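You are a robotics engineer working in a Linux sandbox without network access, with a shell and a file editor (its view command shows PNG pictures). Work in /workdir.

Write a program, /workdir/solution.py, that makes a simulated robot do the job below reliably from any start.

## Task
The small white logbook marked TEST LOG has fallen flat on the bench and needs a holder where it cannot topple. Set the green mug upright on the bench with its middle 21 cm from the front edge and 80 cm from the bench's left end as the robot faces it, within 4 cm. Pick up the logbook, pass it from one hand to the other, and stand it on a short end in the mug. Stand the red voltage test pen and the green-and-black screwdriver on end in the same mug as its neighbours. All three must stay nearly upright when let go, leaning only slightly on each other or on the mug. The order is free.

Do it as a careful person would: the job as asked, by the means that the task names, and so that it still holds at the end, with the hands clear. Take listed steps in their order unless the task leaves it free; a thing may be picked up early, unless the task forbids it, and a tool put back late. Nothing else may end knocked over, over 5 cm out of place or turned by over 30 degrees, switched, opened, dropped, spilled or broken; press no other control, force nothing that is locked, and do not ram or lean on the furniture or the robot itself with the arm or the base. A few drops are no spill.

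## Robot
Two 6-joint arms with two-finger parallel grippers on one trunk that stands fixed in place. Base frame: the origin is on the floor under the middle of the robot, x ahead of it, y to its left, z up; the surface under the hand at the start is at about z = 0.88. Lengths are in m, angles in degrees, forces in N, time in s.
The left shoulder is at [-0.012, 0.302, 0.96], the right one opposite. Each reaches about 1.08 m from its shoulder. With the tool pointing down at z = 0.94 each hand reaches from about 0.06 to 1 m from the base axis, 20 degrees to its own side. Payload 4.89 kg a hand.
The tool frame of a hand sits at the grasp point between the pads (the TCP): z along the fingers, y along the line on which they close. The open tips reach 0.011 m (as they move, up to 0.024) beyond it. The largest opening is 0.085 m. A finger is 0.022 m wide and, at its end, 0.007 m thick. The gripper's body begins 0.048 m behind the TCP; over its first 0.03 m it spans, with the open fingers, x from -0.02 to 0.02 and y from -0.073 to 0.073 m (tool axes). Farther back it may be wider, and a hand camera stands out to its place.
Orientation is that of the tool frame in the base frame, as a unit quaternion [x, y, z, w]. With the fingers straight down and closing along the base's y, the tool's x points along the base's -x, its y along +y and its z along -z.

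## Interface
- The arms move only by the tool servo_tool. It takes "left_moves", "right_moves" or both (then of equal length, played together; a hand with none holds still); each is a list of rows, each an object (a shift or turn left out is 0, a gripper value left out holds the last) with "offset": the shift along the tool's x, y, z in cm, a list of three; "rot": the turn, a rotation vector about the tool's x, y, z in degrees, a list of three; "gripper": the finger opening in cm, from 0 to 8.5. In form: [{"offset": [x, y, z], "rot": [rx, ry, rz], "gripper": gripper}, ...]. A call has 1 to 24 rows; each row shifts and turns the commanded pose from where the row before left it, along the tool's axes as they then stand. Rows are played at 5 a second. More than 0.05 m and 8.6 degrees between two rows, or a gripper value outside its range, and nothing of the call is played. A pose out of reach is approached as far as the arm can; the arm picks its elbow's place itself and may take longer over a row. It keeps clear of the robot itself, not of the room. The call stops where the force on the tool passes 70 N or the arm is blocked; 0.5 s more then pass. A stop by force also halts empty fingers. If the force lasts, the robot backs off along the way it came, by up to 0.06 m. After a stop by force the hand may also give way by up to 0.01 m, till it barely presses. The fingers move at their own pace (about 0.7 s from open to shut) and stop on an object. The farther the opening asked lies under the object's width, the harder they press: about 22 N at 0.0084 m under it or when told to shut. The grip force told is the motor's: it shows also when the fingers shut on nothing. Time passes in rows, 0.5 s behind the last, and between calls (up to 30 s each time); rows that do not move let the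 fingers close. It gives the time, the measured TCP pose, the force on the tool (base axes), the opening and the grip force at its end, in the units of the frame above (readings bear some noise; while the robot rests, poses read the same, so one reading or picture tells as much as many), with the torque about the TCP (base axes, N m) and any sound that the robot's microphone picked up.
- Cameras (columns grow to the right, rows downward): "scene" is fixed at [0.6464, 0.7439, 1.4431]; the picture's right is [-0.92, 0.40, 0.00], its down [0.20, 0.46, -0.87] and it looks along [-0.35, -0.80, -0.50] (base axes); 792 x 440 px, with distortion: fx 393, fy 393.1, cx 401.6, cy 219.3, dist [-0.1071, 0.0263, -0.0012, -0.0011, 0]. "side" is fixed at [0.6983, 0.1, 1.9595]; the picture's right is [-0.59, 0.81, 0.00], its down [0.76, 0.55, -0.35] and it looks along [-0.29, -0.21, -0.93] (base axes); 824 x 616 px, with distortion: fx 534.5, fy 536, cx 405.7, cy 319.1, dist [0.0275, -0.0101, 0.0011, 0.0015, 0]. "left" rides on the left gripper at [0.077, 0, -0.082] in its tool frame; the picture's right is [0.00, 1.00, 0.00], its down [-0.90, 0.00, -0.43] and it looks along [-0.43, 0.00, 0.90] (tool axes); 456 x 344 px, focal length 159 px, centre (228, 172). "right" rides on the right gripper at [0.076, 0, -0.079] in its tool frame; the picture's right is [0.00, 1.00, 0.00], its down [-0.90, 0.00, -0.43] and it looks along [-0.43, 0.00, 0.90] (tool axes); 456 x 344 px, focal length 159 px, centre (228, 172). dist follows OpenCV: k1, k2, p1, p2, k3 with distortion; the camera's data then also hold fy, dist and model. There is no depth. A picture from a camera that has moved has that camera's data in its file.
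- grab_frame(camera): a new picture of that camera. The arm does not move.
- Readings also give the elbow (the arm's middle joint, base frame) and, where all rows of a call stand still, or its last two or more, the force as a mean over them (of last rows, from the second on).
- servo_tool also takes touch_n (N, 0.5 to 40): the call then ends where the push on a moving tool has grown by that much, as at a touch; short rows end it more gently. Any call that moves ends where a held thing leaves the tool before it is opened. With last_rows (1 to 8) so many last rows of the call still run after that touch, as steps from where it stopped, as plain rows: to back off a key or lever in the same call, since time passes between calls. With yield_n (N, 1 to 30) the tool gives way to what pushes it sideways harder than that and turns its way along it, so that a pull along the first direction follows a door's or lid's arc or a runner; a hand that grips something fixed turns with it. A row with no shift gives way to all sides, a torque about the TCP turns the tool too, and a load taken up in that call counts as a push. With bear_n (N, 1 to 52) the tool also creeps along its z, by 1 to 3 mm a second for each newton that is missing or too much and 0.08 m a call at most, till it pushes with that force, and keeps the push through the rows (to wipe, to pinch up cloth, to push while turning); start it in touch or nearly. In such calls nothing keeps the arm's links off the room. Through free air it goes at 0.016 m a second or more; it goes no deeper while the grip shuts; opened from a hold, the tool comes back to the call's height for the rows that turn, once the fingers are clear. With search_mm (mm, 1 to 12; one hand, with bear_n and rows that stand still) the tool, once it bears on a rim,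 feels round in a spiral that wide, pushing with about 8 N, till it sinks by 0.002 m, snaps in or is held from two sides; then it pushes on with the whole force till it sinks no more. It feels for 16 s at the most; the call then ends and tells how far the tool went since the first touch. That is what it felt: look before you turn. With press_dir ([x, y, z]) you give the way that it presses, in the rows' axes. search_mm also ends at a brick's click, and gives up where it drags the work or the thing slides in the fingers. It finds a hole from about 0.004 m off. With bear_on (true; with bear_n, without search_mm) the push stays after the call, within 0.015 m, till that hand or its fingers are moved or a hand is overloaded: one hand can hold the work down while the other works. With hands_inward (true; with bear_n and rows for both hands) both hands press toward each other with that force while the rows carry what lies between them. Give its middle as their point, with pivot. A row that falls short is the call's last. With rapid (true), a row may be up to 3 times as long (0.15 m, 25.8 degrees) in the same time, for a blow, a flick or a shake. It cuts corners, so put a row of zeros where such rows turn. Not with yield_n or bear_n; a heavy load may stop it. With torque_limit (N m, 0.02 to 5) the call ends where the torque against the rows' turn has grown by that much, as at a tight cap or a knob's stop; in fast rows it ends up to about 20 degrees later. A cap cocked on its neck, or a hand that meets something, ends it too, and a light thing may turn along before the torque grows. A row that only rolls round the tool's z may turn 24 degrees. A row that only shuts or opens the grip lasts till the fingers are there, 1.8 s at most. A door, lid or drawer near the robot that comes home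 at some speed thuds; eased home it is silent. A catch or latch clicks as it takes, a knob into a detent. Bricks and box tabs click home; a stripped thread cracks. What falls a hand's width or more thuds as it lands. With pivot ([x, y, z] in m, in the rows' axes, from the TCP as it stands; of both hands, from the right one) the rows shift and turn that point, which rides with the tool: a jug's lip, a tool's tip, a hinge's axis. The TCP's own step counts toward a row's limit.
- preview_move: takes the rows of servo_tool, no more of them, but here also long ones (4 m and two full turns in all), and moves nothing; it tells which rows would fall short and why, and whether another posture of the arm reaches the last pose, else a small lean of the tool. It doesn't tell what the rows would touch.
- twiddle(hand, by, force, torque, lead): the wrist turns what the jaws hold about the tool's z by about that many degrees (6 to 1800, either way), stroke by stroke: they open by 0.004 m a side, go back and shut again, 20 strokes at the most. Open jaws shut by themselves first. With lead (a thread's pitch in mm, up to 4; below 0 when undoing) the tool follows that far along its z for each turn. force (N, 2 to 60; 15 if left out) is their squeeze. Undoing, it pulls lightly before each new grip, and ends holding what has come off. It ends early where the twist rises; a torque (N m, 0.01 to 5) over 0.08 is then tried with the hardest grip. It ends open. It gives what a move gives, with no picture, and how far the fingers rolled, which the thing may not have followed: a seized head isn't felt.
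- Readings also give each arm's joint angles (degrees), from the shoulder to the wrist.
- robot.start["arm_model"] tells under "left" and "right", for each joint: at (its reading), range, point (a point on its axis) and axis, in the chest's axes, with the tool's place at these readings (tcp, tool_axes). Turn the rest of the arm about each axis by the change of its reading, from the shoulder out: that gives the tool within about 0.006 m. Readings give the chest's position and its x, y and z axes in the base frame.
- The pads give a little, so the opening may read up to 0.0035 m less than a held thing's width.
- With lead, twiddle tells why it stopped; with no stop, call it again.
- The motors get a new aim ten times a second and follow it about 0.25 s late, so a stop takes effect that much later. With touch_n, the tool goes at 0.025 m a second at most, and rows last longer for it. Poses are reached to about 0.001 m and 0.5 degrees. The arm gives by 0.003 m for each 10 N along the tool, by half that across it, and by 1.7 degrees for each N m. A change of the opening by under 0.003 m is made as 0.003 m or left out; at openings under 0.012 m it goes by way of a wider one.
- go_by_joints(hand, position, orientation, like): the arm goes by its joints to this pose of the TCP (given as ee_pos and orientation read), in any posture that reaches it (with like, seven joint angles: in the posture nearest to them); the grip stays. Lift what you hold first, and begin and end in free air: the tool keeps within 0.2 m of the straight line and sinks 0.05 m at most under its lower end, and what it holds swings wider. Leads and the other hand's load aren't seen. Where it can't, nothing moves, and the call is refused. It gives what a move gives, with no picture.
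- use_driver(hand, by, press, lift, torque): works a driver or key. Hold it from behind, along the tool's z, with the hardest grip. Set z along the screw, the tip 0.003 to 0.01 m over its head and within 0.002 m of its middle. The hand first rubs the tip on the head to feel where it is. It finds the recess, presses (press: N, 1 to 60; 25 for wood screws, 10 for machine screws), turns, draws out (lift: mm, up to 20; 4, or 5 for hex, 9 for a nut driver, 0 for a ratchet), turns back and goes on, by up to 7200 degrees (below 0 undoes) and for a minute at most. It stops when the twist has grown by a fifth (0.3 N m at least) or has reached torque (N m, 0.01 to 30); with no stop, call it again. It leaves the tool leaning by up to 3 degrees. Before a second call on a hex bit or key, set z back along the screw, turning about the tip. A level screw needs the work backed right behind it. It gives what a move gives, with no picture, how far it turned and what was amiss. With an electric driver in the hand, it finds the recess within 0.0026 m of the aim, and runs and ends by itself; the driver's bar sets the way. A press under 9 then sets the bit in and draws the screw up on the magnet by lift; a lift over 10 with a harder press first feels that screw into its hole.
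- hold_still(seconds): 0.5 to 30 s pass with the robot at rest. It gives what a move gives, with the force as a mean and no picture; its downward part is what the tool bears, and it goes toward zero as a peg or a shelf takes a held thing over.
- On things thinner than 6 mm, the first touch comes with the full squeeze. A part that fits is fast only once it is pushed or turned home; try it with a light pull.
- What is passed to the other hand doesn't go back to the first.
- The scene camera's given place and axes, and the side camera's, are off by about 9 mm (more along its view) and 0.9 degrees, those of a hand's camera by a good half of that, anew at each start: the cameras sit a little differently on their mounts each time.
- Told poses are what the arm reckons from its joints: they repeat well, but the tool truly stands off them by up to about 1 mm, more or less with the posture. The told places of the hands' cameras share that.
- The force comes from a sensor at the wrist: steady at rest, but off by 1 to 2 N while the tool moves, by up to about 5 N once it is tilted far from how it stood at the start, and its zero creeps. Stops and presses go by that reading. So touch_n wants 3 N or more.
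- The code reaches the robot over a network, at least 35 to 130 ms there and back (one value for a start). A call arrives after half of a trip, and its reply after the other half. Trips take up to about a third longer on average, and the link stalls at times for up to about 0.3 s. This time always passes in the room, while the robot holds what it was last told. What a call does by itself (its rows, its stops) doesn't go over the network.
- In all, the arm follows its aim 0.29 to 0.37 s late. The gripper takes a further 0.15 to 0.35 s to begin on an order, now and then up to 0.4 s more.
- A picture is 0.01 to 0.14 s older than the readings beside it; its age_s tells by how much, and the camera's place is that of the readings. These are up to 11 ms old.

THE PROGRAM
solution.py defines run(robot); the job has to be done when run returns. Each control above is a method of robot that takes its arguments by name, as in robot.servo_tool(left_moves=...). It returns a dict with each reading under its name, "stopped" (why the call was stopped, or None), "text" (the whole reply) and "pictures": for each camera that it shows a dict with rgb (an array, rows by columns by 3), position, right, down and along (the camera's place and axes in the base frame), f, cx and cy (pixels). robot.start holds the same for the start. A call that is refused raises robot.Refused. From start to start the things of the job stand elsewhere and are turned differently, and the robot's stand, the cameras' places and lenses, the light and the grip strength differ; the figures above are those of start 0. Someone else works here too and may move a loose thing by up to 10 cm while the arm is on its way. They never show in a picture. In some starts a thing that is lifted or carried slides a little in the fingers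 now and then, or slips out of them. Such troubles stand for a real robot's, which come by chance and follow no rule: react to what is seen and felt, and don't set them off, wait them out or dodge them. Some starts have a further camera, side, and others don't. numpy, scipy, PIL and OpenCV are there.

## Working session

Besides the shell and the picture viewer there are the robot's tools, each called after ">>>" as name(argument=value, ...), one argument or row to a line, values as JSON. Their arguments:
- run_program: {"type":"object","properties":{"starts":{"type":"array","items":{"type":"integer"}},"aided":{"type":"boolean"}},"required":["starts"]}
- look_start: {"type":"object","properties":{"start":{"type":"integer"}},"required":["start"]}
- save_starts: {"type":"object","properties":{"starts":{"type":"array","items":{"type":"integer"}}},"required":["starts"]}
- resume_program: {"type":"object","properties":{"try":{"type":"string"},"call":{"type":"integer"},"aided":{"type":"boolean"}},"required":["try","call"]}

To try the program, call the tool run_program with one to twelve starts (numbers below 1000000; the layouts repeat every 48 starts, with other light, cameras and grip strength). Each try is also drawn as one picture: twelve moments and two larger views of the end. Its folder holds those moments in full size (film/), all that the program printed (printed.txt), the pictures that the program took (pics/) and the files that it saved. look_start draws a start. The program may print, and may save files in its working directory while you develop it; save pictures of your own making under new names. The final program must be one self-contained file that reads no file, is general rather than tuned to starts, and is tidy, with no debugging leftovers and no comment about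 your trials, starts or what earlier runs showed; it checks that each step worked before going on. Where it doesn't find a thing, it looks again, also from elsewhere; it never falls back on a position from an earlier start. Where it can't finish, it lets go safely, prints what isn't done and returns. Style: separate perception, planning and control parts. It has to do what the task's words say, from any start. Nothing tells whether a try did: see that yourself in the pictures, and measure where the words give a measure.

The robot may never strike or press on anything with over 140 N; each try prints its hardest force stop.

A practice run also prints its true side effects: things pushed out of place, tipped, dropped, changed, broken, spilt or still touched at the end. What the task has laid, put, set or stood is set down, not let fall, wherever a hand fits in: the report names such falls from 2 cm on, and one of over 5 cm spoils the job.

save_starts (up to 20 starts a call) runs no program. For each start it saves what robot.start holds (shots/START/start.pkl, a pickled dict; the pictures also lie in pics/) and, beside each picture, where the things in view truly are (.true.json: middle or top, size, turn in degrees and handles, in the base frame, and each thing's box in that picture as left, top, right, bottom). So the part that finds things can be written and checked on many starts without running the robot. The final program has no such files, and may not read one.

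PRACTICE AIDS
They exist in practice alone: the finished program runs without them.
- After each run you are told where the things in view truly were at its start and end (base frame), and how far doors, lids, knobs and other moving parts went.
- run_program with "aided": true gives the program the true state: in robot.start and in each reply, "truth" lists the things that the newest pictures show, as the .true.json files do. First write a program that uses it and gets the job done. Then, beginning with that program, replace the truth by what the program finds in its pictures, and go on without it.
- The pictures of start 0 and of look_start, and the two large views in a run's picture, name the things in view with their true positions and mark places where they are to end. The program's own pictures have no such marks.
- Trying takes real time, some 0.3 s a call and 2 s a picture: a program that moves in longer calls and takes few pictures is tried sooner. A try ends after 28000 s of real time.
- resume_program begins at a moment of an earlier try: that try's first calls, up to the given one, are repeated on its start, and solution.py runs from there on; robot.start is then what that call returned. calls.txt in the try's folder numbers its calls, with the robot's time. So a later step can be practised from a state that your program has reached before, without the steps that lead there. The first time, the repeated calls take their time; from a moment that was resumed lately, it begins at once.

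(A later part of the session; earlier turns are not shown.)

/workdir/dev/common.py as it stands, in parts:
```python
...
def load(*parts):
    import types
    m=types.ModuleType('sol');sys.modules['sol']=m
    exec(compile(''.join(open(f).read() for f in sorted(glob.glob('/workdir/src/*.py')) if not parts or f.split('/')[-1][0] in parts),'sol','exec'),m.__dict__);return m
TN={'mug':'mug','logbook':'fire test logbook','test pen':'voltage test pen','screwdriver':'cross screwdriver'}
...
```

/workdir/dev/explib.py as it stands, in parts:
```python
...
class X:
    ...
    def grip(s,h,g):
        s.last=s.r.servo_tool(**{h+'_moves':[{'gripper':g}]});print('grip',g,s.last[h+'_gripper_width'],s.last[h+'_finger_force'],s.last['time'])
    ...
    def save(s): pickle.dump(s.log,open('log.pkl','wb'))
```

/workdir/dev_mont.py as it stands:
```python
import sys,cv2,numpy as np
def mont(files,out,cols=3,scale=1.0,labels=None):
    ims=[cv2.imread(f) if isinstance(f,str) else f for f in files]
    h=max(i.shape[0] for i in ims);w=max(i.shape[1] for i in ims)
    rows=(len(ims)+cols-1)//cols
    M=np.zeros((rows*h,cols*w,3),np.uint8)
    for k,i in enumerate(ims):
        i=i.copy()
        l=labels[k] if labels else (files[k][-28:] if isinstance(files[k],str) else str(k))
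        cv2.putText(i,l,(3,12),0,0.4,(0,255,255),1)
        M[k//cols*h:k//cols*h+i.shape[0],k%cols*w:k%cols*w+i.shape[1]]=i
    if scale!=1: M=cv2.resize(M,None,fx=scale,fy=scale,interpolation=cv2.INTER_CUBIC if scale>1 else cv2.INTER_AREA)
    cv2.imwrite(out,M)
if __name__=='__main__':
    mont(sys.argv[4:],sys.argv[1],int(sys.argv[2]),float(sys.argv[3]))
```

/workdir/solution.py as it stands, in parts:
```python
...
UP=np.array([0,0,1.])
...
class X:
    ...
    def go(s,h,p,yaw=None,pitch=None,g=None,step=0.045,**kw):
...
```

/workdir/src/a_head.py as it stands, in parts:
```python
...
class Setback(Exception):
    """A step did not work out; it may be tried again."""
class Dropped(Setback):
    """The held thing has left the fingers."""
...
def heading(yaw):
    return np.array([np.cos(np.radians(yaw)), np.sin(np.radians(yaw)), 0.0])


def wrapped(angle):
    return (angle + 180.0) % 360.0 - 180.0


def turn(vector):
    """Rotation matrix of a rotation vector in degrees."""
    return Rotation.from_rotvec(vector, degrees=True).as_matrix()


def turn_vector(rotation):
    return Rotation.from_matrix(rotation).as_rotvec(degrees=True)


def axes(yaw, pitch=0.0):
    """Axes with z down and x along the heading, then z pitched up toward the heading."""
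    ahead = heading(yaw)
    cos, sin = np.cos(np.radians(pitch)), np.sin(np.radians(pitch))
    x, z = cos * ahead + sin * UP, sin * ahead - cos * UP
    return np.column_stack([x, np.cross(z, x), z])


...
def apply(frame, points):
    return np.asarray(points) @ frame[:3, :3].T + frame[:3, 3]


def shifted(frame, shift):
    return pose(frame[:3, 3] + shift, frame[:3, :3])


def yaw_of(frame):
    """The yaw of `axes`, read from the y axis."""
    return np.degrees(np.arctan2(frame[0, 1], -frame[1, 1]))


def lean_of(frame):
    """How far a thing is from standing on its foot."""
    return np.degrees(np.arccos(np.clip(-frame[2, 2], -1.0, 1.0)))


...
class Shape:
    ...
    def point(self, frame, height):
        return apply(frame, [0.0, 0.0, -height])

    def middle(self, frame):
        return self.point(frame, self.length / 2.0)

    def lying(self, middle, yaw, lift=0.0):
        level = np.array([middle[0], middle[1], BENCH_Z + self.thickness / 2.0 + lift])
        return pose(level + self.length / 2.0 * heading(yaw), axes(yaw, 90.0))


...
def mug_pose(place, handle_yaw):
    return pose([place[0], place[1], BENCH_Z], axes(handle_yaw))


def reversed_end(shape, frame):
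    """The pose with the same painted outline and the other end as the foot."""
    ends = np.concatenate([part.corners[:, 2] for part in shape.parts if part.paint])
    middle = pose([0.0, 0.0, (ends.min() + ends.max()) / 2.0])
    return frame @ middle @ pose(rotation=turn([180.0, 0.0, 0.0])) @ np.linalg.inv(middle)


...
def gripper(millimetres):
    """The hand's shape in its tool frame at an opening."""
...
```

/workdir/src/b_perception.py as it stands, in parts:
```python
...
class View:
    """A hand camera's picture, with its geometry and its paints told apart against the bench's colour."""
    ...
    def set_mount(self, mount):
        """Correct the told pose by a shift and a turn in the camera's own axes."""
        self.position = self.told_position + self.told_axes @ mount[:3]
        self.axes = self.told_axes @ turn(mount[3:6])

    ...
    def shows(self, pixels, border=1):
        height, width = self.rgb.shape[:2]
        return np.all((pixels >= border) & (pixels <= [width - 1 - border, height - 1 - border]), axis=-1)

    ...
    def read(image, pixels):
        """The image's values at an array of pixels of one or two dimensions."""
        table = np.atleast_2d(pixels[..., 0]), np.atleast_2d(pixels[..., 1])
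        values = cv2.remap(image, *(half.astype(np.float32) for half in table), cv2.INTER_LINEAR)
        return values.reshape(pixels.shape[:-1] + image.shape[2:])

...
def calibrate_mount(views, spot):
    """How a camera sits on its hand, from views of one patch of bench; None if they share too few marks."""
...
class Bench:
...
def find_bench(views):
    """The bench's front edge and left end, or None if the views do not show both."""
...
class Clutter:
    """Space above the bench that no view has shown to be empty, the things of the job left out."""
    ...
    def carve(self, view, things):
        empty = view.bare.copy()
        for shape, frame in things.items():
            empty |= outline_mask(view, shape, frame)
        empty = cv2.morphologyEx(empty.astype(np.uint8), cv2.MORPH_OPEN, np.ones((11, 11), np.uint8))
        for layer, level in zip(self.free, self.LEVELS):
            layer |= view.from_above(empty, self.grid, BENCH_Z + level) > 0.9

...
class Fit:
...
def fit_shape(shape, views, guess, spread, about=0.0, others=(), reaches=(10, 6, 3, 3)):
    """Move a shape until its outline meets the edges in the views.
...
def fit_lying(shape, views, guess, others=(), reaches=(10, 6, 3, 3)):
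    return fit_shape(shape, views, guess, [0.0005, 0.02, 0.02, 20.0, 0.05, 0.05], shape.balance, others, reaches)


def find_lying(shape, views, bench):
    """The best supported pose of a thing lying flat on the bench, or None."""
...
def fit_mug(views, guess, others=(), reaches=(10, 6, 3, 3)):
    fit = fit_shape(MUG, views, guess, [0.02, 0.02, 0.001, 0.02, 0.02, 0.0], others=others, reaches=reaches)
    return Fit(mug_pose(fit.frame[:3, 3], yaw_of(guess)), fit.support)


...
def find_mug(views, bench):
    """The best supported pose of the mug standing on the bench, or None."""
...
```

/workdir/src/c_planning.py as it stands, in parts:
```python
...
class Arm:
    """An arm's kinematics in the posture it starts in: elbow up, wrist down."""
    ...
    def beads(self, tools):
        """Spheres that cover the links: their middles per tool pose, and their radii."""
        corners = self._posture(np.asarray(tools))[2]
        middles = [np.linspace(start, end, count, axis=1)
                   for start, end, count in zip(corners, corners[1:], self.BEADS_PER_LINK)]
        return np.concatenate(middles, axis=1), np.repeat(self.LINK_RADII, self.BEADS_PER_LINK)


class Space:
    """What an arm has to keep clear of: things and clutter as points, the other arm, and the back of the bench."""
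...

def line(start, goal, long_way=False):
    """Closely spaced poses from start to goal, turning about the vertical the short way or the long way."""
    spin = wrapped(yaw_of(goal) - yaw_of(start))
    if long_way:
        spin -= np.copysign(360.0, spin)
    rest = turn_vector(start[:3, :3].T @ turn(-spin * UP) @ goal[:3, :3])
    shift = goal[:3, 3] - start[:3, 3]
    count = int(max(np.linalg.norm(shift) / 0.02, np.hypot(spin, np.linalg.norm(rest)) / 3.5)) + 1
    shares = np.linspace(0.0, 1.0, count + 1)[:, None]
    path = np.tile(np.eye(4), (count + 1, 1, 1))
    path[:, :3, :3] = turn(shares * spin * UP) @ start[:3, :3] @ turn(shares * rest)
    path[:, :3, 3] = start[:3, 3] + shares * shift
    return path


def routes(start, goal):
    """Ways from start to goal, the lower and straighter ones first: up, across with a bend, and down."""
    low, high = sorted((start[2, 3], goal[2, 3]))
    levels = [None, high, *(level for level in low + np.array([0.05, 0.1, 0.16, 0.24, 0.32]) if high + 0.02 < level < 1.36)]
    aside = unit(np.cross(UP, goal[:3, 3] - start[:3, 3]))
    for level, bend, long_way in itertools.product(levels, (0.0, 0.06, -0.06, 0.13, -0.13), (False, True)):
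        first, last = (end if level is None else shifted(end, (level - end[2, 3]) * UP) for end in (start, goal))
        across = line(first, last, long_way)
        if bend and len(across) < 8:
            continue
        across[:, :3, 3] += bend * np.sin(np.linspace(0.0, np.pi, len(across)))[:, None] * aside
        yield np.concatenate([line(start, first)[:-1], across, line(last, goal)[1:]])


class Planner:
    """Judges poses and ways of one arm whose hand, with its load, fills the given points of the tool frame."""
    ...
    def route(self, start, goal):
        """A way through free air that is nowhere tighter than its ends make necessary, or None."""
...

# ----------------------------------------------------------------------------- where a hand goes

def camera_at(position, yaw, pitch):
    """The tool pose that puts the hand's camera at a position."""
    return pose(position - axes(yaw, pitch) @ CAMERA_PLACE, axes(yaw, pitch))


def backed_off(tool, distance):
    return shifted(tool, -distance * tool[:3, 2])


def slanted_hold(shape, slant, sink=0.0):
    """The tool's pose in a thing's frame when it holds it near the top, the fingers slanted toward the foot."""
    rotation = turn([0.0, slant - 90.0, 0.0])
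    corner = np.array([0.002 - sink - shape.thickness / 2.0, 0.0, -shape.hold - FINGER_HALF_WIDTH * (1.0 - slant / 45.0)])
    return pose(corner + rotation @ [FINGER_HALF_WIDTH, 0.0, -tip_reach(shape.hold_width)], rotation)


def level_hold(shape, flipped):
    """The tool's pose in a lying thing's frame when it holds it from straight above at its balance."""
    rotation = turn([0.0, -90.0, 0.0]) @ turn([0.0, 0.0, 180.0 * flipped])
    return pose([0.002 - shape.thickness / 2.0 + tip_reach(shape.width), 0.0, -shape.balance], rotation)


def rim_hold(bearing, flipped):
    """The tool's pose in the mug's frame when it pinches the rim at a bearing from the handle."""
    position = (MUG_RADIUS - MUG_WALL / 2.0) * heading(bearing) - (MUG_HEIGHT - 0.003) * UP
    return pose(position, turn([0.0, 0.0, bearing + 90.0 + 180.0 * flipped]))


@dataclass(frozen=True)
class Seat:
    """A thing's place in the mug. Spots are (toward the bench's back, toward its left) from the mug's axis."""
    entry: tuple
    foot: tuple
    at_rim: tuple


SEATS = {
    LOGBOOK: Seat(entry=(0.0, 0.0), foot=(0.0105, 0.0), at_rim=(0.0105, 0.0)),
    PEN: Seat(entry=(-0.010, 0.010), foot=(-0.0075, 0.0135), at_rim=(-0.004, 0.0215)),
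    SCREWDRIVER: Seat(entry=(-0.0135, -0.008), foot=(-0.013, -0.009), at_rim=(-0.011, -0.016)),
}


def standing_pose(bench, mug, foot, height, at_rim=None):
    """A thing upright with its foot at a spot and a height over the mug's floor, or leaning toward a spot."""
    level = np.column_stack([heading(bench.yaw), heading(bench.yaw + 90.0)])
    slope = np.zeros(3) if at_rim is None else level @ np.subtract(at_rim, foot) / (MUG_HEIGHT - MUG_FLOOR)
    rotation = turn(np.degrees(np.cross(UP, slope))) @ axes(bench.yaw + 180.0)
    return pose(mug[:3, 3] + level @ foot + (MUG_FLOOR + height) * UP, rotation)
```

```bash
cd /workdir; cat > src/d_control.py <<'E'


# =============================================================================
# Control
# =============================================================================

class Rig:
    """The robot with its latest readings."""

    def __init__(self, robot):
        self.robot = robot
        self.reading = robot.start
        chest = pose(robot.start["chest position"], np.transpose(robot.start["chest axes"]))
        self.hands = [Hand(self, name, Arm(robot.start["arm_model"][name], chest)) for name in SIDES]

    def servo(self, **orders):
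        try:
            self.reading = self.robot.servo_tool(**orders)
        except self.robot.Refused as refusal:
            raise Setback(f"a move was refused: {refusal}") from refusal
        for hand in self.hands:
            hand.check_load()
        return self.reading["stopped"]


class Hand:
    """One arm's gripper and camera, and what it holds."""

    ROWS_PER_CALL = 22
    STILL_ROW = {"offset": [0.0, 0.0, 0.0]}

    def __init__(self, rig, name, arm):
        self.rig, self.name, self.arm = rig, name, arm
        self.side = SIDES[name]
        self.mount = np.zeros(6)
        self.load = None      # the shape that is held
        self.grip = None      # its pose in the tool frame

    @property
    def other(self):
        return next(hand for hand in self.rig.hands if hand is not self)

    @property
    def pose(self):
        reading = self.rig.reading
        return pose(reading[f"{self.name}_ee_pos"], Rotation.from_quat(reading[f"{self.name}_orientation"]).as_matrix())

    @property
    def opening(self):
        return float(np.clip(self.rig.reading[f"{self.name}_gripper_width"], 0.0, FULL_OPENING))

    @property
    def load_pose(self):
        return self.pose @ self.grip

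    def tool_for(self, load_pose):
        return load_pose @ np.linalg.inv(self.grip)

    def shape(self, opening=None):
        return gripper(round(1000.0 * (self.opening if opening is None else opening)))

    def body(self, opening=None):
        """The points of the tool frame that the hand and its load fill."""
        own = self.shape(opening).points
        return own if self.load is None else np.vstack([own, apply(self.grip, self.load.points)])

    def look(self):
        picture = self.rig.robot.grab_frame(camera=self.name)["pictures"][self.name]
        return View(picture, self.mount, [(hand.shape(), hand.pose) for hand in self.rig.hands])

    def check_load(self):
        if self.load is not None and self.opening < 0.4 * self.load.hold_width:
            lost, self.load = self.load, None
            raise Dropped(f"the {lost.name} has slipped out of the {self.name} hand")

    def _play(self, poses, opening=None, touch=None):
        """Go through the poses, one a row. True if a touch ended the move."""
        for first in range(0, len(poses), self.ROWS_PER_CALL):
            stretch = [self.pose, *poses[first:first + self.ROWS_PER_CALL]]
            steps = [np.linalg.inv(before) @ after for before, after in zip(stretch, stretch[1:])]
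            rows = [{"offset": (100.0 * step[:3, 3]).tolist(), "rot": turn_vector(step[:3, :3]).tolist()} for step in steps]
            if opening is not None:
                rows[0]["gripper"] = 100.0 * opening
            orders = {f"{self.name}_moves": rows + [self.STILL_ROW] * 2}
            stopped = self.rig.servo(**orders, **({"touch_n": touch} if touch else {}))
            if stopped and touch:
                return True
            if stopped or np.linalg.norm(self.pose[:3, 3] - stretch[-1][:3, 3]) > 0.01:
                raise Setback(f"the {self.name} arm did not get through: {stopped}")
        return False

    def follow(self, path, opening=None):
        self._play([*path[2:-1:2], path[-1]], opening)

    def move(self, goal):
        self.follow(line(self.pose, goal))

    def feel(self, goal, touch=4.0, step=0.005):
        """Go slowly straight to the goal. True if something was touched on the way."""
        return self._play(line(self.pose, goal, step=step)[1:], touch=touch)

    def open(self, opening):
        self.load = None
        self.rig.servo(**{f"{self.name}_moves": [{"gripper": 100.0 * min(opening, FULL_OPENING)}]})

    def close_on(self, shape, grip, width):
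        """Shut the fingers. True if they stopped at about the expected width."""
        self.rig.servo(**{f"{self.name}_moves": [{"gripper": 0.0}]})
        if self.opening < max(0.5 * width, width - 0.007) or self.opening > width + 0.007:
            return False
        self.load, self.grip = shape, grip
        return True
E
python3 - <<'E'
p='/workdir/src/c_planning.py';s=open(p).read()
s=s.replace("def line(start, goal, long_way=False):","def line(start, goal, long_way=False, step=0.02):")
s=s.replace("    count = int(max(np.linalg.norm(shift) / 0.02, np.hypot(spin, np.linalg.norm(rest)) / 3.5)) + 1","    count = int(max(np.linalg.norm(shift), np.hypot(spin, np.linalg.norm(rest)) / 175.0) / step) + 1")
s=s.replace("np.concatenate([line(start, first)[:-1], across, line(last, goal)[1:]])","across if level is None else np.concatenate([line(start, first), across, line(last, goal)])")
s+='''

def approach(tool):
    """The way down to a grasp."""
    return line(shifted(tool, HOVER * UP), tool)


def slanted_grasps(shape, frame):
    """Pairs of the thing's pose and a hold from which it can be stood up, with what each costs."""
    ends = [frame, reversed_end(shape, frame)] if shape is LOGBOOK else [frame]
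    return [Grasp(end, slanted_hold(shape, slant), shape.hold_width, cost)
            for slant, cost in ((45.0, 0.0), (32.0, 0.6)) for end in ends]


def level_grasps(shape, frame):
    return [Grasp(frame, level_hold(shape, flipped), shape.width, 0.0) for flipped in (False, True)]


def rim_grasps(shape, frame):
    return [Grasp(frame, rim_hold(bearing, flipped), shape.hold_width, 0.0)
            for bearing in range(60, 301, 30) for flipped in (False, True)]
'''
s=s.replace('''@dataclass(frozen=True)
class Seat:''','''@dataclass(frozen=True)
class Grasp:
    frame: np.ndarray      # the thing's pose
    hold: np.ndarray       # the tool's pose in the thing's frame
    width: float
    cost: float

    @property
    def tool(self):
        return self.frame @ self.hold

    @property
    def opening(self):
        return min(self.width + 0.026, FULL_OPENING)


@dataclass(frozen=True)
class Seat:''')
s=s.replace('''# ----------------------------------------------------------------------------- where a hand goes
''','''# ----------------------------------------------------------------------------- where a hand goes

HOVER = 0.07

''')
open(p,'w').write(s)
p='/workdir/src/b_perception.py';s=open(p).read()
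s+='''

def find(shape, views, bench):
    return find_mug(views, bench) if shape is MUG else find_lying(shape, views, bench)


def fit_held(shape, views, guess, others):
    """A held thing's pose: between the pads it can slide along its length and swing about their axis."""
    pivot = pose([0.0, 0.0, -shape.hold])
    starts = [guess @ pivot @ pose([0.0, 0.0, slide], turn([0.0, swing, 0.0])) @ np.linalg.inv(pivot)
              for slide, swing in ((0.0, 0.0), (0.0, -9.0), (0.0, 9.0), (0.012, 0.0), (0.0, -20.0), (0.0, 20.0))]
    best = Fit(guess, 0.0)
    for start in starts:
        fit = fit_shape(shape, views, start, [0.002, 0.0007, 0.008, 0.8, 6.0, 0.8], shape.hold, others)
        best = max(best, fit, key=lambda one: one.support)
        if best.support > 0.7:
            break
    return best


def fit_standing(shape, views, guess, others):
    """The pose of a thing that stands on its foot, from the part of it that shows."""
    leans = [(0.0, 0.0), *((size * heading(way))[:2] for size in (9.0, 20.0) for way in range(0, 360, 45))]
    best = Fit(guess, 0.0)
    for lean in leans:
        start = guess @ pose(rotation=turn([*lean, 0.0]))
        fit = fit_shape(shape, views, start, [0.003, 0.003, 0.001, 5.0, 5.0, 8.0], 0.0, others, reaches=(6, 3, 3))
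        best = max(best, fit, key=lambda one: one.support)
        if best.support > 0.6:
            break
    return best
'''
open(p,'w').write(s)
E
cat > src/e_job.py <<'E'


# =============================================================================
# The job
# =============================================================================

MUG_DEPTH = MUG_HEIGHT - MUG_FLOOR
TRIES = 5


class Job:
    def __init__(self, robot):
        self.rig = Rig(robot)
        self.hands = self.rig.hands
        self.bench = None
        self.clutter = np.zeros((0, 3))
        self.things = {}          # where each thing that no hand holds was last seen
        self.standing = []        # the things in the mug
        self.receiver = None      # the hand that the logbook was passed to

    # ------------------------------------------------------------------------- moving about

    def planner(self, hand, body, ignore=None):
        other = hand.other
        points = [self.clutter, apply(other.pose, other.body())]
        points += [apply(frame, shape.points) for shape, frame in self.things.items() if shape is not ignore]
        middles, radii = other.arm.beads([other.pose])
        return Planner(hand.arm, body, Space(self.bench, np.vstack(points), (middles[0], radii)))

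    def travel(self, hand, goal, opening=None):
        path = self.planner(hand, hand.body(opening)).route(hand.pose, goal)
        if path is None:
            raise Setback(f"the {hand.name} arm has no free way")
        hand.follow(path, opening)

    def park(self, hand):
        place = pose([0.42, 0.48 * hand.side, 1.24], axes(180.0))
        if not np.allclose(hand.pose, place, atol=0.02):
            self.travel(hand, place, FULL_OPENING)

    def look_from(self, hand, position, yaw, pitch):
        self.travel(hand, camera_at(np.asarray(position), yaw, pitch), FULL_OPENING)
        return hand.look()

    def hands_for(self, shape):
        return [self.receiver] if shape is LOGBOOK and self.receiver else self.hands

    @property
    def goal(self):
        return self.bench.spot(GOAL_FROM_FRONT, GOAL_FROM_LEFT)

    # ------------------------------------------------------------------------- getting to know the bench

    def overviews(self, hand, ahead=0.52):
        self.park(hand.other)
        return [self.look_from(hand, [ahead, across * hand.side, 1.33], 180.0, 20.0) for across in (0.58, 0.25)]

    def calibrate(self, hand):
        """Find how the hand's camera is mounted, by looking at one patch of the bench from several sides."""
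        views = []
        for from_goal in (0.17, 0.3, 0.05):
            spot = self.goal + [-0.02, from_goal * hand.side, 0.0]
            stations = (((0.0, 0.0), 0.0, 25.0), ((-0.10, 0.0), 0.0, 0.0), ((0.0, -0.06), 80.0, 25.0),
                        ((0.0, 0.04), -80.0, 25.0), ((0.05, 0.0), 0.0, 45.0))
            views += [self.look_from(hand, spot + [x, y * hand.side, 0.28], 180.0 + yaw * hand.side, pitch)
                      for (x, y), yaw, pitch in stations]
            mount = calibrate_mount(views[-len(stations):], spot)
            if mount is not None:
                hand.mount = mount
                break
        return views

    def survey(self):
        high, low = [], []
        for hand in self.hands:
            views = []
            for ahead in (0.52, 0.46, 0.56):
                views += self.overviews(hand, ahead)
                self.bench = self.bench or find_bench(views)
                if self.bench:
                    break
            else:
                raise Setback("the bench's edges were not found")
            close = self.calibrate(hand)
            for view in views + close:
                view.set_mount(hand.mount)
            high, low = high + views, low + close
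        self.bench = find_bench(high) or self.bench
        self.note_things(high + low[::2], (MUG, *LONG_THINGS))
        clutter = Clutter(self.bench)
        for view in high + low:
            clutter.carve(view, self.things)
        self.clutter = clutter.points()

    def note_things(self, views, shapes):
        for shape in shapes:
            frame = find(shape, views, self.bench)
            if frame is not None:
                self.things[shape] = frame

    def search(self, shape):
        """Look for a thing from above, and from other sides if need be."""
        self.things.pop(shape, None)
        for yaw, pitch, height in ((0.0, 20.0, 0.42), (70.0, 10.0, 0.36), (-70.0, 10.0, 0.36)):
            for hand in self.hands:
                self.park(hand.other)
                views = [self.look_from(hand, self.goal + [0.0, across * hand.side, height], 180.0 + yaw * hand.side, pitch)
                         for across in (0.1, 0.45)]
                self.note_things(views, [shape])
                if shape in self.things:
                    return
        raise Setback(f"the {shape.name} was not found")

    def look_again(self, shape, views):
        """Bring a thing's pose up to date, and tell how far any part of it is from where it was taken to be."""
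        before = self.things.pop(shape)
        frame = find(shape, views, self.bench)
        if frame is None:
            fit = fit_mug(views, before) if shape is MUG else fit_lying(shape, views, before)
            if fit.support < 0.6:
                raise Setback(f"the {shape.name} is no longer where it was")
            frame = fit.frame
        if shape is LOGBOOK and frame[:3, 2] @ before[:3, 2] < 0.0:
            frame = reversed_end(shape, frame)
        if shape is MUG and np.linalg.norm(frame[:3, 3] - before[:3, 3]) < 0.006:
            frame = mug_pose(frame[:3, 3], yaw_of(before))
        self.things[shape] = frame
        return np.linalg.norm(apply(frame, shape.points) - apply(before, shape.points), axis=1).max()

    # ------------------------------------------------------------------------- taking and putting down

    def best_grasp(self, shape, grasps, hands):
        """The hand and grasp with the most room and the least trouble, or None."""
        options = []
        for hand in hands:
            planner = self.planner(hand, hand.shape(grasps[0].opening).points, ignore=shape)
            for grasp in grasps:
                room = planner.room(approach(grasp.tool))
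                if room > 0.006:
                    across = max(-hand.side * (grasp.tool[1, 3] - self.goal[1]), 0.0)
                    twist = abs(wrapped(yaw_of(grasp.tool) - yaw_of(hand.pose))) / 180.0
                    options.append((grasp.cost + 4.0 * across + 0.3 * twist - 50.0 * min(room, 0.02), hand, grasp))
        return min(options, key=lambda option: option[0])[1:] if options else None

    def take(self, shape, grasps_for):
        """Grasp a thing on the bench and lift it clear. Returns the hand, or None if no grasp has room."""
        if shape not in self.things:
            self.search(shape)
        for _ in range(TRIES):
            choice = self.best_grasp(shape, grasps_for(shape, self.things[shape]), self.hands_for(shape))
            if choice is None:
                return None
            hand, grasp = choice
            self.things[shape] = grasp.frame
            self.park(hand.other)
            self.travel(hand, shifted(grasp.tool, HOVER * UP), grasp.opening)
            if self.look_again(shape, [hand.look()]) > 0.012:
                continue
            tool = self.things[shape] @ grasp.hold
            hand.move(shifted(tool, 0.035 * UP))
            blocked = hand.feel(tool) and hand.pose[2, 3] > tool[2, 3] + 0.004
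            if not blocked and self.look_again(shape, [hand.look()]) < 0.008:
                if hand.close_on(shape, np.linalg.inv(grasp.hold), grasp.width):
                    del self.things[shape]
                    hand.move(shifted(hand.pose, (0.02 if shape is MUG else 0.05) * UP))
                    return hand
                hand.open(grasp.opening)
            hand.move(shifted(hand.pose, HOVER * UP))
        raise Setback(f"the {shape.name} could not be grasped")

    def put_down(self, hand, frame):
        """Carry the load to a pose on the bench, lower it till it rests and let go."""
        shape, tool = hand.load, hand.tool_for(frame)
        self.travel(hand, shifted(tool, 0.02 * UP))
        hand.feel(shifted(tool, -0.006 * UP), touch=5.0, step=0.002)
        self.things[shape] = frame
        hand.open(hand.opening + 0.024)
        hand.move(shifted(hand.pose, HOVER * UP))

    def lay_aside(self, hand):
        """Lay the held thing flat on a free spot from which it can be taken to be stood up."""
        shape = hand.load
        planner = self.planner(hand, hand.body())
        spots = [self.bench.spot(depth, GOAL_FROM_LEFT - across * hand.side)
                 for across in (0.2, 0.27, 0.34, 0.42, -0.2) for depth in (0.17, 0.23, 0.12)]
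        for spot, yaw in itertools.product(spots, (180.0, 130.0, 230.0, 90.0, 270.0)):
            frame = shape.lying(spot, self.bench.yaw + yaw)
            if (planner.room(approach(hand.tool_for(frame))) > 0.025
                    and self.best_grasp(shape, slanted_grasps(shape, frame), [hand])):
                return self.put_down(hand, frame)
        raise Setback(f"there is no free spot for the {shape.name}")

    def move_aside(self, shape):
        hand = self.take(shape, level_grasps)
        if hand is None:
            raise Setback(f"the {shape.name} cannot be reached")
        self.lay_aside(hand)

    # ------------------------------------------------------------------------- the mug

    def mug_offset(self):
        return np.linalg.norm(self.things[MUG][:2, 3] - self.goal[:2])

    def place_mug(self):
        for shape in LONG_THINGS:
            if shape in self.things and cdist(apply(self.things[shape], shape.points), [self.goal]).min() < 0.06:
                self.move_aside(shape)
        hand = self.take(MUG, rim_grasps)
        if hand is None:
            raise Setback("the mug cannot be reached")
        self.set_mug_down(hand)
        self.look_again(MUG, [self.look_from(hand, self.goal + [0.0, 0.12 * hand.side, 0.26], 180.0, 15.0)])
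        if self.mug_offset() > 0.02:
            raise Setback("the mug is not at its place")

    def set_mug_down(self, hand):
        planner = self.planner(hand, hand.body())
        frames = [mug_pose(self.goal, yaw_of(hand.load_pose) + change) for change in (0, 25, -25, 60, -60, 110, -110, 180)]
        self.put_down(hand, max(frames, key=lambda frame: min(planner.room(approach(hand.tool_for(frame))), 0.02)))

    def watch_mug(self, hand):
        """Bring a hand's camera beside the mug's mouth."""
        yaw = self.bench.yaw + 90.0 * hand.side
        place = self.things[MUG][:3, 3] + 0.14 * heading(yaw) - 0.025 * heading(self.bench.yaw) + 0.18 * UP
        self.travel(hand, pose(place, axes(yaw, -45.0)), FULL_OPENING)

    def measure_mug(self, views, others):
        fit = fit_mug(views, self.things[MUG], others)
        if fit.support < 0.4:
            del self.things[MUG]
            raise Setback("the mug is no longer where it was")
        self.things[MUG] = fit.frame

    # ------------------------------------------------------------------------- standing things in it

    def contents(self):
        return [(shape, self.things[shape]) for shape in self.standing]

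    def measure_grip(self, hand, views):
        fit = fit_held(hand.load, views, hand.load_pose, self.things.items())
        if fit.support < 0.35:
            raise Setback(f"the {hand.load.name} is not seen in the hand as it should be")
        hand.grip = np.linalg.inv(hand.pose) @ fit.frame

    def hand_over(self, giver):
        """Pass the logbook, level and low over the bench, with the two hands slanted away from each other."""
        taker = giver.other
        hold = slanted_hold(LOGBOOK, 45.0, sink=0.006)
        self.park(taker)
        giving, taking = self.planner(giver, giver.body()), self.planner(taker, taker.shape(FULL_OPENING).points)
        for lift, across, depth in itertools.product((0.05, 0.12, 0.2), (0.2, 0.26, 0.32, 0.0), (0.17, 0.22, 0.12)):
            spot = self.bench.spot(depth, GOAL_FROM_LEFT - across * giver.side)
            frame = LOGBOOK.lying(spot, self.bench.yaw - 90.0 * giver.side, lift)
            tool = reversed_end(LOGBOOK, frame) @ hold
            self.things[LOGBOOK] = frame
            if giving.room([giver.tool_for(frame)]) > 0.025 and self.clear_of_things(taker, tool):
                break
        del self.things[LOGBOOK]
        self.travel(giver, giver.tool_for(frame))
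        self.travel(taker, backed_off(tool, 0.08), FULL_OPENING)
        self.measure_grip(giver, [taker.look(), giver.look()])
        tool = reversed_end(LOGBOOK, giver.load_pose) @ hold
        taker.move(backed_off(tool, 0.04))
        if taker.feel(tool) or not taker.close_on(LOGBOOK, np.linalg.inv(hold), LOGBOOK.width):
            taker.open(FULL_OPENING)
            taker.move(backed_off(tool, 0.08))
            raise Setback("the other hand did not get hold of the logbook")
        self.receiver = taker
        giver.open(FULL_OPENING)
        giver.move(backed_off(giver.pose, 0.08))
        return taker

    def clear_of_things(self, hand, tool):
        other = hand.other
        points = [self.clutter] + [apply(frame, shape.points) for shape, frame in self.things.items() if shape is not LOGBOOK]
        space = Space(self.bench, np.vstack(points), (np.zeros((0, 3)), np.zeros(0)))
        return Planner(hand.arm, hand.shape(FULL_OPENING).points, space).room(line(backed_off(tool, 0.08), tool)) > 0.025

    def lower_into_mug(self, hand):
        """Feel the load's way over the rim and down to its seat. False if something is in the way."""
        seat = SEATS[hand.load]

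        def tool(foot, height, at_rim=None):
            return hand.tool_for(standing_pose(self.bench, self.things[MUG], foot, height, at_rim))

        def foot_height():
            return hand.load_pose[2, 3] - BENCH_Z - MUG_FLOOR

        hand.move(tool((-0.06, seat.entry[1]), MUG_DEPTH + 0.014))
        if hand.feel(tool(seat.entry, MUG_DEPTH + 0.012), touch=5.0):
            return False
        stages = ((MUG_DEPTH - 0.015, 0.002), (0.012, 0.005), (-0.02, 0.002))
        touched = any(hand.feel(tool(seat.entry, height), touch=5.0, step=step) for height, step in stages)
        floor = foot_height()
        if not touched or floor > 0.02:
            return False
        hand.feel(tool(seat.entry, floor + 0.005), touch=15.0)
        hand.feel(tool(seat.foot, floor + 0.005, seat.at_rim), touch=6.0, step=0.002)
        hand.feel(shifted(hand.pose, -0.015 * UP), touch=3.0, step=0.0015)
        return True

    def stand_in_mug(self, hand):
        shape, watcher = hand.load, hand.other
        for _ in range(3):
            self.watch_mug(watcher)
            shown = standing_pose(self.bench, self.things[MUG], (-0.07, SEATS[shape].entry[1]), MUG_DEPTH + 0.025)
            self.travel(hand, hand.tool_for(shown))
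            views = [hand.look(), watcher.look()]
            self.measure_grip(hand, views)
            self.measure_mug(views, [(shape, hand.load_pose), *self.contents()])
            if self.lower_into_mug(hand):
                break
            above = shifted(hand.load_pose, (BENCH_Z + MUG_HEIGHT + 0.025 - hand.load_pose[2, 3]) * UP)
            hand.feel(hand.tool_for(above), touch=15.0)
            hand.move(hand.tool_for(shown))
        else:
            raise Setback(f"the {shape.name} does not go into the mug")
        self.things[shape] = hand.load_pose
        self.standing.append(shape)
        hand.open(hand.opening + (0.014 if shape is PEN else 0.024))
        hand.feel(backed_off(hand.pose, 0.035), touch=10.0)
        hand.move(backed_off(hand.pose, 0.045))
        self.inspect([hand.look(), watcher.look()])

    def inspect(self, views):
        self.measure_mug(views, self.contents())
        for shape in self.standing:
            others = [(other, frame) for other, frame in self.things.items() if other is not shape]
            fit = fit_standing(shape, views, self.things[shape], others)
            self.things[shape] = fit.frame

    def stand(self, shape):
        if MUG not in self.things:
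            self.search(MUG)
        hand = self.take(shape, slanted_grasps)
        if hand is None:
            self.move_aside(shape)
            raise Setback(f"the {shape.name} had to be moved first")
        if shape is LOGBOOK and self.receiver is None:
            hand = self.hand_over(hand)
        self.stand_in_mug(hand)

    # ------------------------------------------------------------------------- the whole

    def recover(self):
        for hand in self.hands:
            if hand.load is MUG:
                self.set_mug_down(hand)
            elif hand.load:
                self.park(hand.other)
                self.lay_aside(hand)
        for hand in self.hands:
            self.park(hand)

    def attempt(self, step, *arguments):
        for _ in range(TRIES):
            try:
                return step(*arguments)
            except Setback as setback:
                print(f"Setback: {setback}.")
                self.recover()
        raise Setback("too many setbacks")

    def work(self):
        self.attempt(self.survey)
        self.attempt(self.place_mug)
        for shape in LONG_THINGS:
            self.attempt(self.stand, shape)
        self.recover()


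def run(robot):
    try:
        Job(robot).work()
    except Setback as setback:
        print(f"Not done: {setback}.")
E
cat > dev/wrap.py <<'E'


# ---- development wrapper
import pickle as _pk, time as _tm, traceback as _tb, sys as _sys
_TN={'mug':'mug','logbook':'fire test logbook','test pen':'voltage test pen','screwdriver':'cross screwdriver'}
class _Spy:
    def __init__(s,r): s.r=r;s.start=r.start;s.Refused=r.Refused;s.log=[];s.truth={};s.n=0;s.t=0;s.note(r.start)
    def note(s,rep):
        for t in rep.get('truth',[]) or []:
            if t['name'] in _TN.values() or 'pen switch' in t['name']: s.truth[t['name']]=dict(t,n=s.n)
    def __getattr__(s,name):
        def call(**kw):
            rep=getattr(s.r,name)(**kw);s.n+=1;s.note(rep);s.t=rep.get('time',s.t)
            keep={k:v for k,v in rep.items() if k not in('pictures','truth','text')}
            keep['truth']=[t for t in rep.get('truth',[]) or [] if t['name'] in _TN.values() or 'pen switch' in t['name']]
            keep['pictures']={c:dict(p,rgb=cv2.imencode('.png',p['rgb'])[1]) for c,p in (rep.get('pictures') or {}).items()}
            s.log.append((name,kw,keep))
            f=_sys._getframe(1);names=[]
            while f is not None and len(names)<8: names.append(f.f_code.co_name);f=f.f_back
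            names=[n for n in names if n not in('servo','_play','follow','<genexpr>','<listcomp>','attempt','work','inner','run','_run','<module>')]
            if name=='servo_tool':
                h='left' if 'left_moves' in kw else 'right'
                _out.append(f"{s.n} t{s.t:.0f} {h[0].upper()} {'<'.join(names[:3])} {np.round(rep[h+'_ee_pos'],3).tolist()} w{rep[h+'_gripper_width']*1e3:.1f} F{np.round(rep[h+'_wrist_force'],1).tolist()} {(rep['stopped'] or '')[:130]}")
            else: _out.append(f"{s.n} {name} {kw} {'<'.join(names[:3])}")
            return rep
        return call
_out=[]
def _say(*a):
    t=' '.join(str(x) for x in a);_out.append('   '+t);_print(t)
_print=print
print=_say
def _err(spy,shape,frame):
    t=spy.truth.get(_TN[shape.name])
    if t is None or frame is None: return ''
    if shape is MUG: e=frame[:2,3]-(np.array(t['centre'])-0.019*heading(t['yaw']))[:2]
    else: e=shape.middle(frame)-t['centre']
    return f"err {np.round(e*1e3,1).tolist()} true tilt {t.get('tilt')} yaw {t.get('yaw')} age {spy.n-t['n']}"
_run=run
def run(robot):
    spy=_Spy(robot);g=globals();saved={}
    def hook(name,describe):
        f=saved[name]=g[name]
        def inner(*a,**k):
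            t0=_tm.process_time();r=f(*a,**k);_out.append(f"     {name} {describe(a,r)} cpu {_tm.process_time()-t0:.1f}");return r
        g[name]=inner
    hook('find',lambda a,r:f"{a[0].name} {None if r is None else _err(spy,a[0],r)}")
    hook('fit_held',lambda a,r:f"{a[0].name} sup {r.support:.2f} lean {lean_of(r.frame):.1f} change {np.round((np.linalg.inv(a[2])@r.frame)[:3,3]*1e3,1).tolist()} {np.round(turn_vector(a[2][:3,:3].T@r.frame[:3,:3]),1).tolist()} {_err(spy,a[0],r.frame)}")
    hook('fit_standing',lambda a,r:f"{a[0].name} sup {r.support:.2f} lean {lean_of(r.frame):.1f} {_err(spy,a[0],r.frame)}")
    hook('calibrate_mount',lambda a,r:None if r is None else np.round(r*[1e3,1e3,1e3,1,1,1],1).tolist())
    m=Job.measure_mug
    def mm(self,views,others):
        f=fit_mug(views,self.things[MUG],others);_out.append(f"     measure_mug sup {f.support:.2f} {_err(spy,MUG,f.frame)}");return m(self,views,others)
    Job.measure_mug=mm
    try: _run(spy)
    except Exception: _say(_tb.format_exc()[-900:])
    finally:
        g.update(saved);Job.measure_mug=m
        open('trace.txt','w').write('\n'.join(_out)+'\n');_out.clear()
        st={k:v for k,v in robot.start.items() if k!='pictures'}
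        _pk.dump((st,spy.log),open('log.pkl','wb'))
        _print('calls',spy.n,'time',spy.t)
E
cat > build.sh <<'E'
#!/bin/sh
# build.sh dev|final
cd /workdir
if [ "$1" = final ]; then cat src/*.py > solution.py; else cat src/*.py dev/wrap.py > solution.py; fi
python3 -c "import ast;ast.parse(open('solution.py').read())" && wc -l solution.py
E
chmod +x build.sh; ./build.sh dev; python3 -m pyflakes solution.py 2>&1 | head; df -h /workdir | tail -1
```

```text
1589 solution.py
python3.13: No module named pyflakes
/dev/vda        252G  1.7G   80G   3% /
```

```bash
cd /workdir; ls shots/0 shots/0/pics; python3 - <<'E'
import json,glob
d=json.load(open(glob.glob('/workdir/shots/0/pics/*side*.true.json')[0]))
d=d if isinstance(d,list) else d.get('things',d)
for t in d: print({k:v for k,v in t.items() if k in('name','centre','size','yaw','top')})
E
```

```text
shots/0:
pics
start.pkl

shots/0/pics:
000_left.json
000_left.png
000_left.true.json
000_right.json
000_right.png
000_right.true.json
000_scene.json
000_scene.png
000_scene.true.json
000_side.json
000_side.png
000_side.true.json
{'name': 'mug', 'centre': [0.441, -0.455, 0.927], 'size': [0.116, 0.078, 0.095], 'yaw': -38.0}
{'name': 'repair bench top', 'top': [0.73, -0.05, 0.88], 'size': [1.72, 0.7], 'yaw': -90.0}
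{'name': 'fire test logbook', 'centre': [0.45, 0.212, 0.886], 'size': [0.14, 0.06, 0.012], 'yaw': 81.0}
{'name': 'voltage test pen', 'centre': [0.579, 0.325, 0.888], 'size': [0.135, 0.02, 0.017], 'yaw': 164.0}
{'name': 'cross screwdriver', 'centre': [0.443, -0.239, 0.895], 'size': [0.204, 0.034, 0.031], 'yaw': 26.0}
{'name': 'amber bulb', 'centre': [0.73, -0.53, 0.938], 'size': [0.056, 0.056, 0.106], 'yaw': 90.0}
{'name': 'sleeved wire splice', 'centre': [0.725, -0.37, 0.883], 'size': [0.12, 0.006, 0.006], 'yaw': 85.0}
{'name': 'cable lug', 'centre': [0.7, -0.164, 0.886], 'size': [0.08, 0.014, 0.012], 'yaw': 99.0}
{'name': 'sleeved wire splice', 'centre': [0.77, -0.38, 0.883], 'size': [0.12, 0.006, 0.006], 'yaw': 94.0}
{'name': 'daylight bulb', 'centre': [0.73, -0.61, 0.938], 'size': [0.056, 0.056, 0.106], 'yaw': 90.0}
{'name': 'cable lug', 'centre': [0.745, -0.152, 0.886], 'size': [0.08, 0.014, 0.012], 'yaw': 92.0}
{'name': 'shrinker lid', 'centre': [0.901, -0.343, 0.966]}
{'name': 'crimping lever', 'centre': [0.933, -0.174, 1.143]}
{'name': 'sleeve shrinker dial', 'centre': [0.888, -0.46, 0.95]}
{'name': 'dead battery tub', 'centre': [0.647, -0.665, 0.918], 'size': [0.08, 0.078, 0.075], 'yaw': 90.0}
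{'name': 'cable lug', 'centre': [0.79, -0.14, 0.886], 'size': [0.08, 0.014, 0.012], 'yaw': 85.0}
```

```bash
cd /workdir; cat > dev/fake.py <<'E'
"""kinematic stand-in: python3 dev/fake.py first last [jitter seed]"""
from common import *
from scipy.spatial.transform import Rotation as R
import os,types
S=load()
if not os.path.exists('dev/clutter.npy'):
    log=pickle.load(open(f'runs/005_start1/log.pkl','rb'));V={}
    for h,s in(('left',1),('right',-1)):
        V[h]=[S.View(r['pictures'][h],np.zeros(6)) for c,r,l in log if c==h];m=S.calibrate_mount(V[h][3:8],(.54,s*.18))
        for v in V[h]:v.set_mount(m)
    sv=V['left'][:3]+V['right'][:3];b=S.find_bench(sv);th={s:S.find(s,sv,b) for s in(S.MUG,*S.LONG_THINGS)};C=S.Clutter(b)
    for v in V['left'][1:8]+V['right'][1:8]:C.carve(v,th)
    np.save('dev/clutter.npy',C.points()-b.corner)
CL=np.load('dev/clutter.npy')
def truth(st):
    T={}
    for f in glob.glob(f'shots/{st}/pics/*.true.json'):
        d=json.load(open(f));d=d if isinstance(d,list) else d.get('things',d)
        for t in d:T[t['name']]=t
    b=S.Bench(np.array(T['repair bench top']['top'])+[-.38,.9,0],0.);th={}
    for sh in(S.MUG,*S.LONG_THINGS):
        t=T[TN[sh.name]]
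        th[sh]=S.mug_pose(np.array(t['centre'])-0.019*S.heading(t['yaw']),t['yaw']) if sh is S.MUG else sh.lying(t['centre'],t['yaw']+(180 if sh is S.SCREWDRIVER else 0))
    return b,th
class Fake:
    Refused=KeyError
    def __init__(s,st):
        s.start=pickle.load(open(f'shots/{st}/start.pkl','rb'));s.r=dict(s.start);s.rows=0;s.calls=0
    def servo_tool(s,touch_n=None,**kw):
        (k,rows),=kw.items();h=k[:-6];assert len(rows)<=24;s.calls+=1
        hand=[x for x in s.job.hands if x.name==h][0]
        T=hand.pose;r=dict(s.r,stopped=None)
        for row in rows:
            o=np.array(row.get('offset',[0,0,0]))/100;w=row.get('rot',[0,0,0]);assert np.linalg.norm(o)<.05 and np.linalg.norm(w)<8.6
            T=T@S.pose(o,S.turn(w));s.rows+=1
            if 'gripper' in row:
                g=row['gripper']/100;assert 0<=g<=.085
                if g==0:g=sys._getframe(2).f_locals['width']
                r[h+'_gripper_width']=g
            if touch_n and hand.load and hand.load is not S.MUG and S.lean_of(T@hand.grip)<20 and (T@hand.grip)[2,3]<0.887: r['stopped']='touch';break
        r[h+'_ee_pos']=T[:3,3];r[h+'_orientation']=R.from_matrix(T[:3,:3]).as_quat();s.r=r;return r
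def trial(st,seed=None):
    b,th=truth(st);notes=[]
    if seed is not None:
        rng=np.random.default_rng(seed*100+st)
        for sh in th:
            for _ in range(200):
                d=S.heading(rng.uniform(0,360))*rng.uniform(.04,.1);c=sh.point(th[sh],0 if sh is S.MUG else sh.balance)
                f=S.pose(c+d)@S.pose(rotation=S.turn([0,0,rng.uniform(-180,180)]))@S.pose(-c)@th[sh];P=S.apply(f,sh.points)
                O=np.vstack([CL+b.corner]+[S.apply(th[o],o.points) for o in th if o is not sh])
                if S.cKDTree(O).query(P)[0].min()>.02 and .03<b.depth(c+d)<.4: th[sh]=f;break
    F=Fake(st);J=S.Job(F);F.job=J;true=dict(th)
    S.Hand.look=lambda h:types.SimpleNamespace(set_mount=lambda m:0)
    S.find_bench=lambda v:b;S.calibrate_mount=lambda v,s:np.zeros(6)
    S.find=lambda sh,v,b:true[sh];S.fit_mug=lambda v,g,o=():S.Fit(g,1);S.fit_held=S.fit_standing=lambda s,v,g,o:S.Fit(g,1)
    S.Clutter.carve=lambda *a:0;S.Clutter.points=lambda c:CL+b.corner
    pd=J.put_down
    def put(hand,frame): sh=hand.load;pd(hand,frame);true[sh]=frame
    J.put_down=put
    tk=J.take
    def take(sh,g):
        h=tk(sh,g)
        if h: notes.append(f"{sh.name[:3]}:{h.name[0]}{90-np.degrees(np.arccos(np.clip(h.grip[2,2],-1,1))):.0f}")
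        return h
    J.take=take
    S.print=lambda *a:notes.append(' '.join(a));t0=time.time()
    try:J.work()
    except S.Setback as e:notes.append('FAIL '+str(e))
    print(st,'calls',F.calls,'rows',F.rows,f'cpu {time.time()-t0:.1f}',' '.join(notes),flush=True)
if __name__=='__main__':
    for st in range(int(sys.argv[1]),int(sys.argv[2])):trial(st,int(sys.argv[3]) if len(sys.argv)>3 else None)
E
python3 dev/fake.py 0 40
```

```text
Traceback (most recent call last):
  File "/workdir/dev/fake.py", line 71, in <module>
    for st in range(int(sys.argv[1]),int(sys.argv[2])):trial(st,int(sys.argv[3]) if len(sys.argv)>3 else None)
                                                       ~~~~~^^^^^^^^^^^^^^^^^^^^^^^^^^^^^^^^^^^^^^^^^^^^^^^^^^
  File "/workdir/dev/fake.py", line 67, in trial
    try:J.work()
        ~~~~~~^^
  File "sol", line 1518, in work
  File "sol", line 1510, in attempt
  File "sol", line 1363, in place_mug
  File "sol", line 1371, in set_mug_down
  File "/workdir/dev/fake.py", line 58, in put
    def put(hand,frame): sh=hand.load;pd(hand,frame);true[sh]=frame
                                      ~~^^^^^^^^^^^^
  File "sol", line 1326, in put_down
  File "sol", line 1186, in travel
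  File "sol", line 1133, in follow
  File "sol", line 1125, in _play
  File "sol", line 1058, in servo
  File "/workdir/dev/fake.py", line 34, in servo_tool
    o=np.array(row.get('offset',[0,0,0]))/100;w=row.get('rot',[0,0,0]);assert np.linalg.norm(o)<.05 and np.linalg.norm(w)<8.6
                                                                              ^^^^^^^^^^^^^^^^^^^^^^^^^^^^^^^^^^^^^^^^^^^^^^^
AssertionError
```

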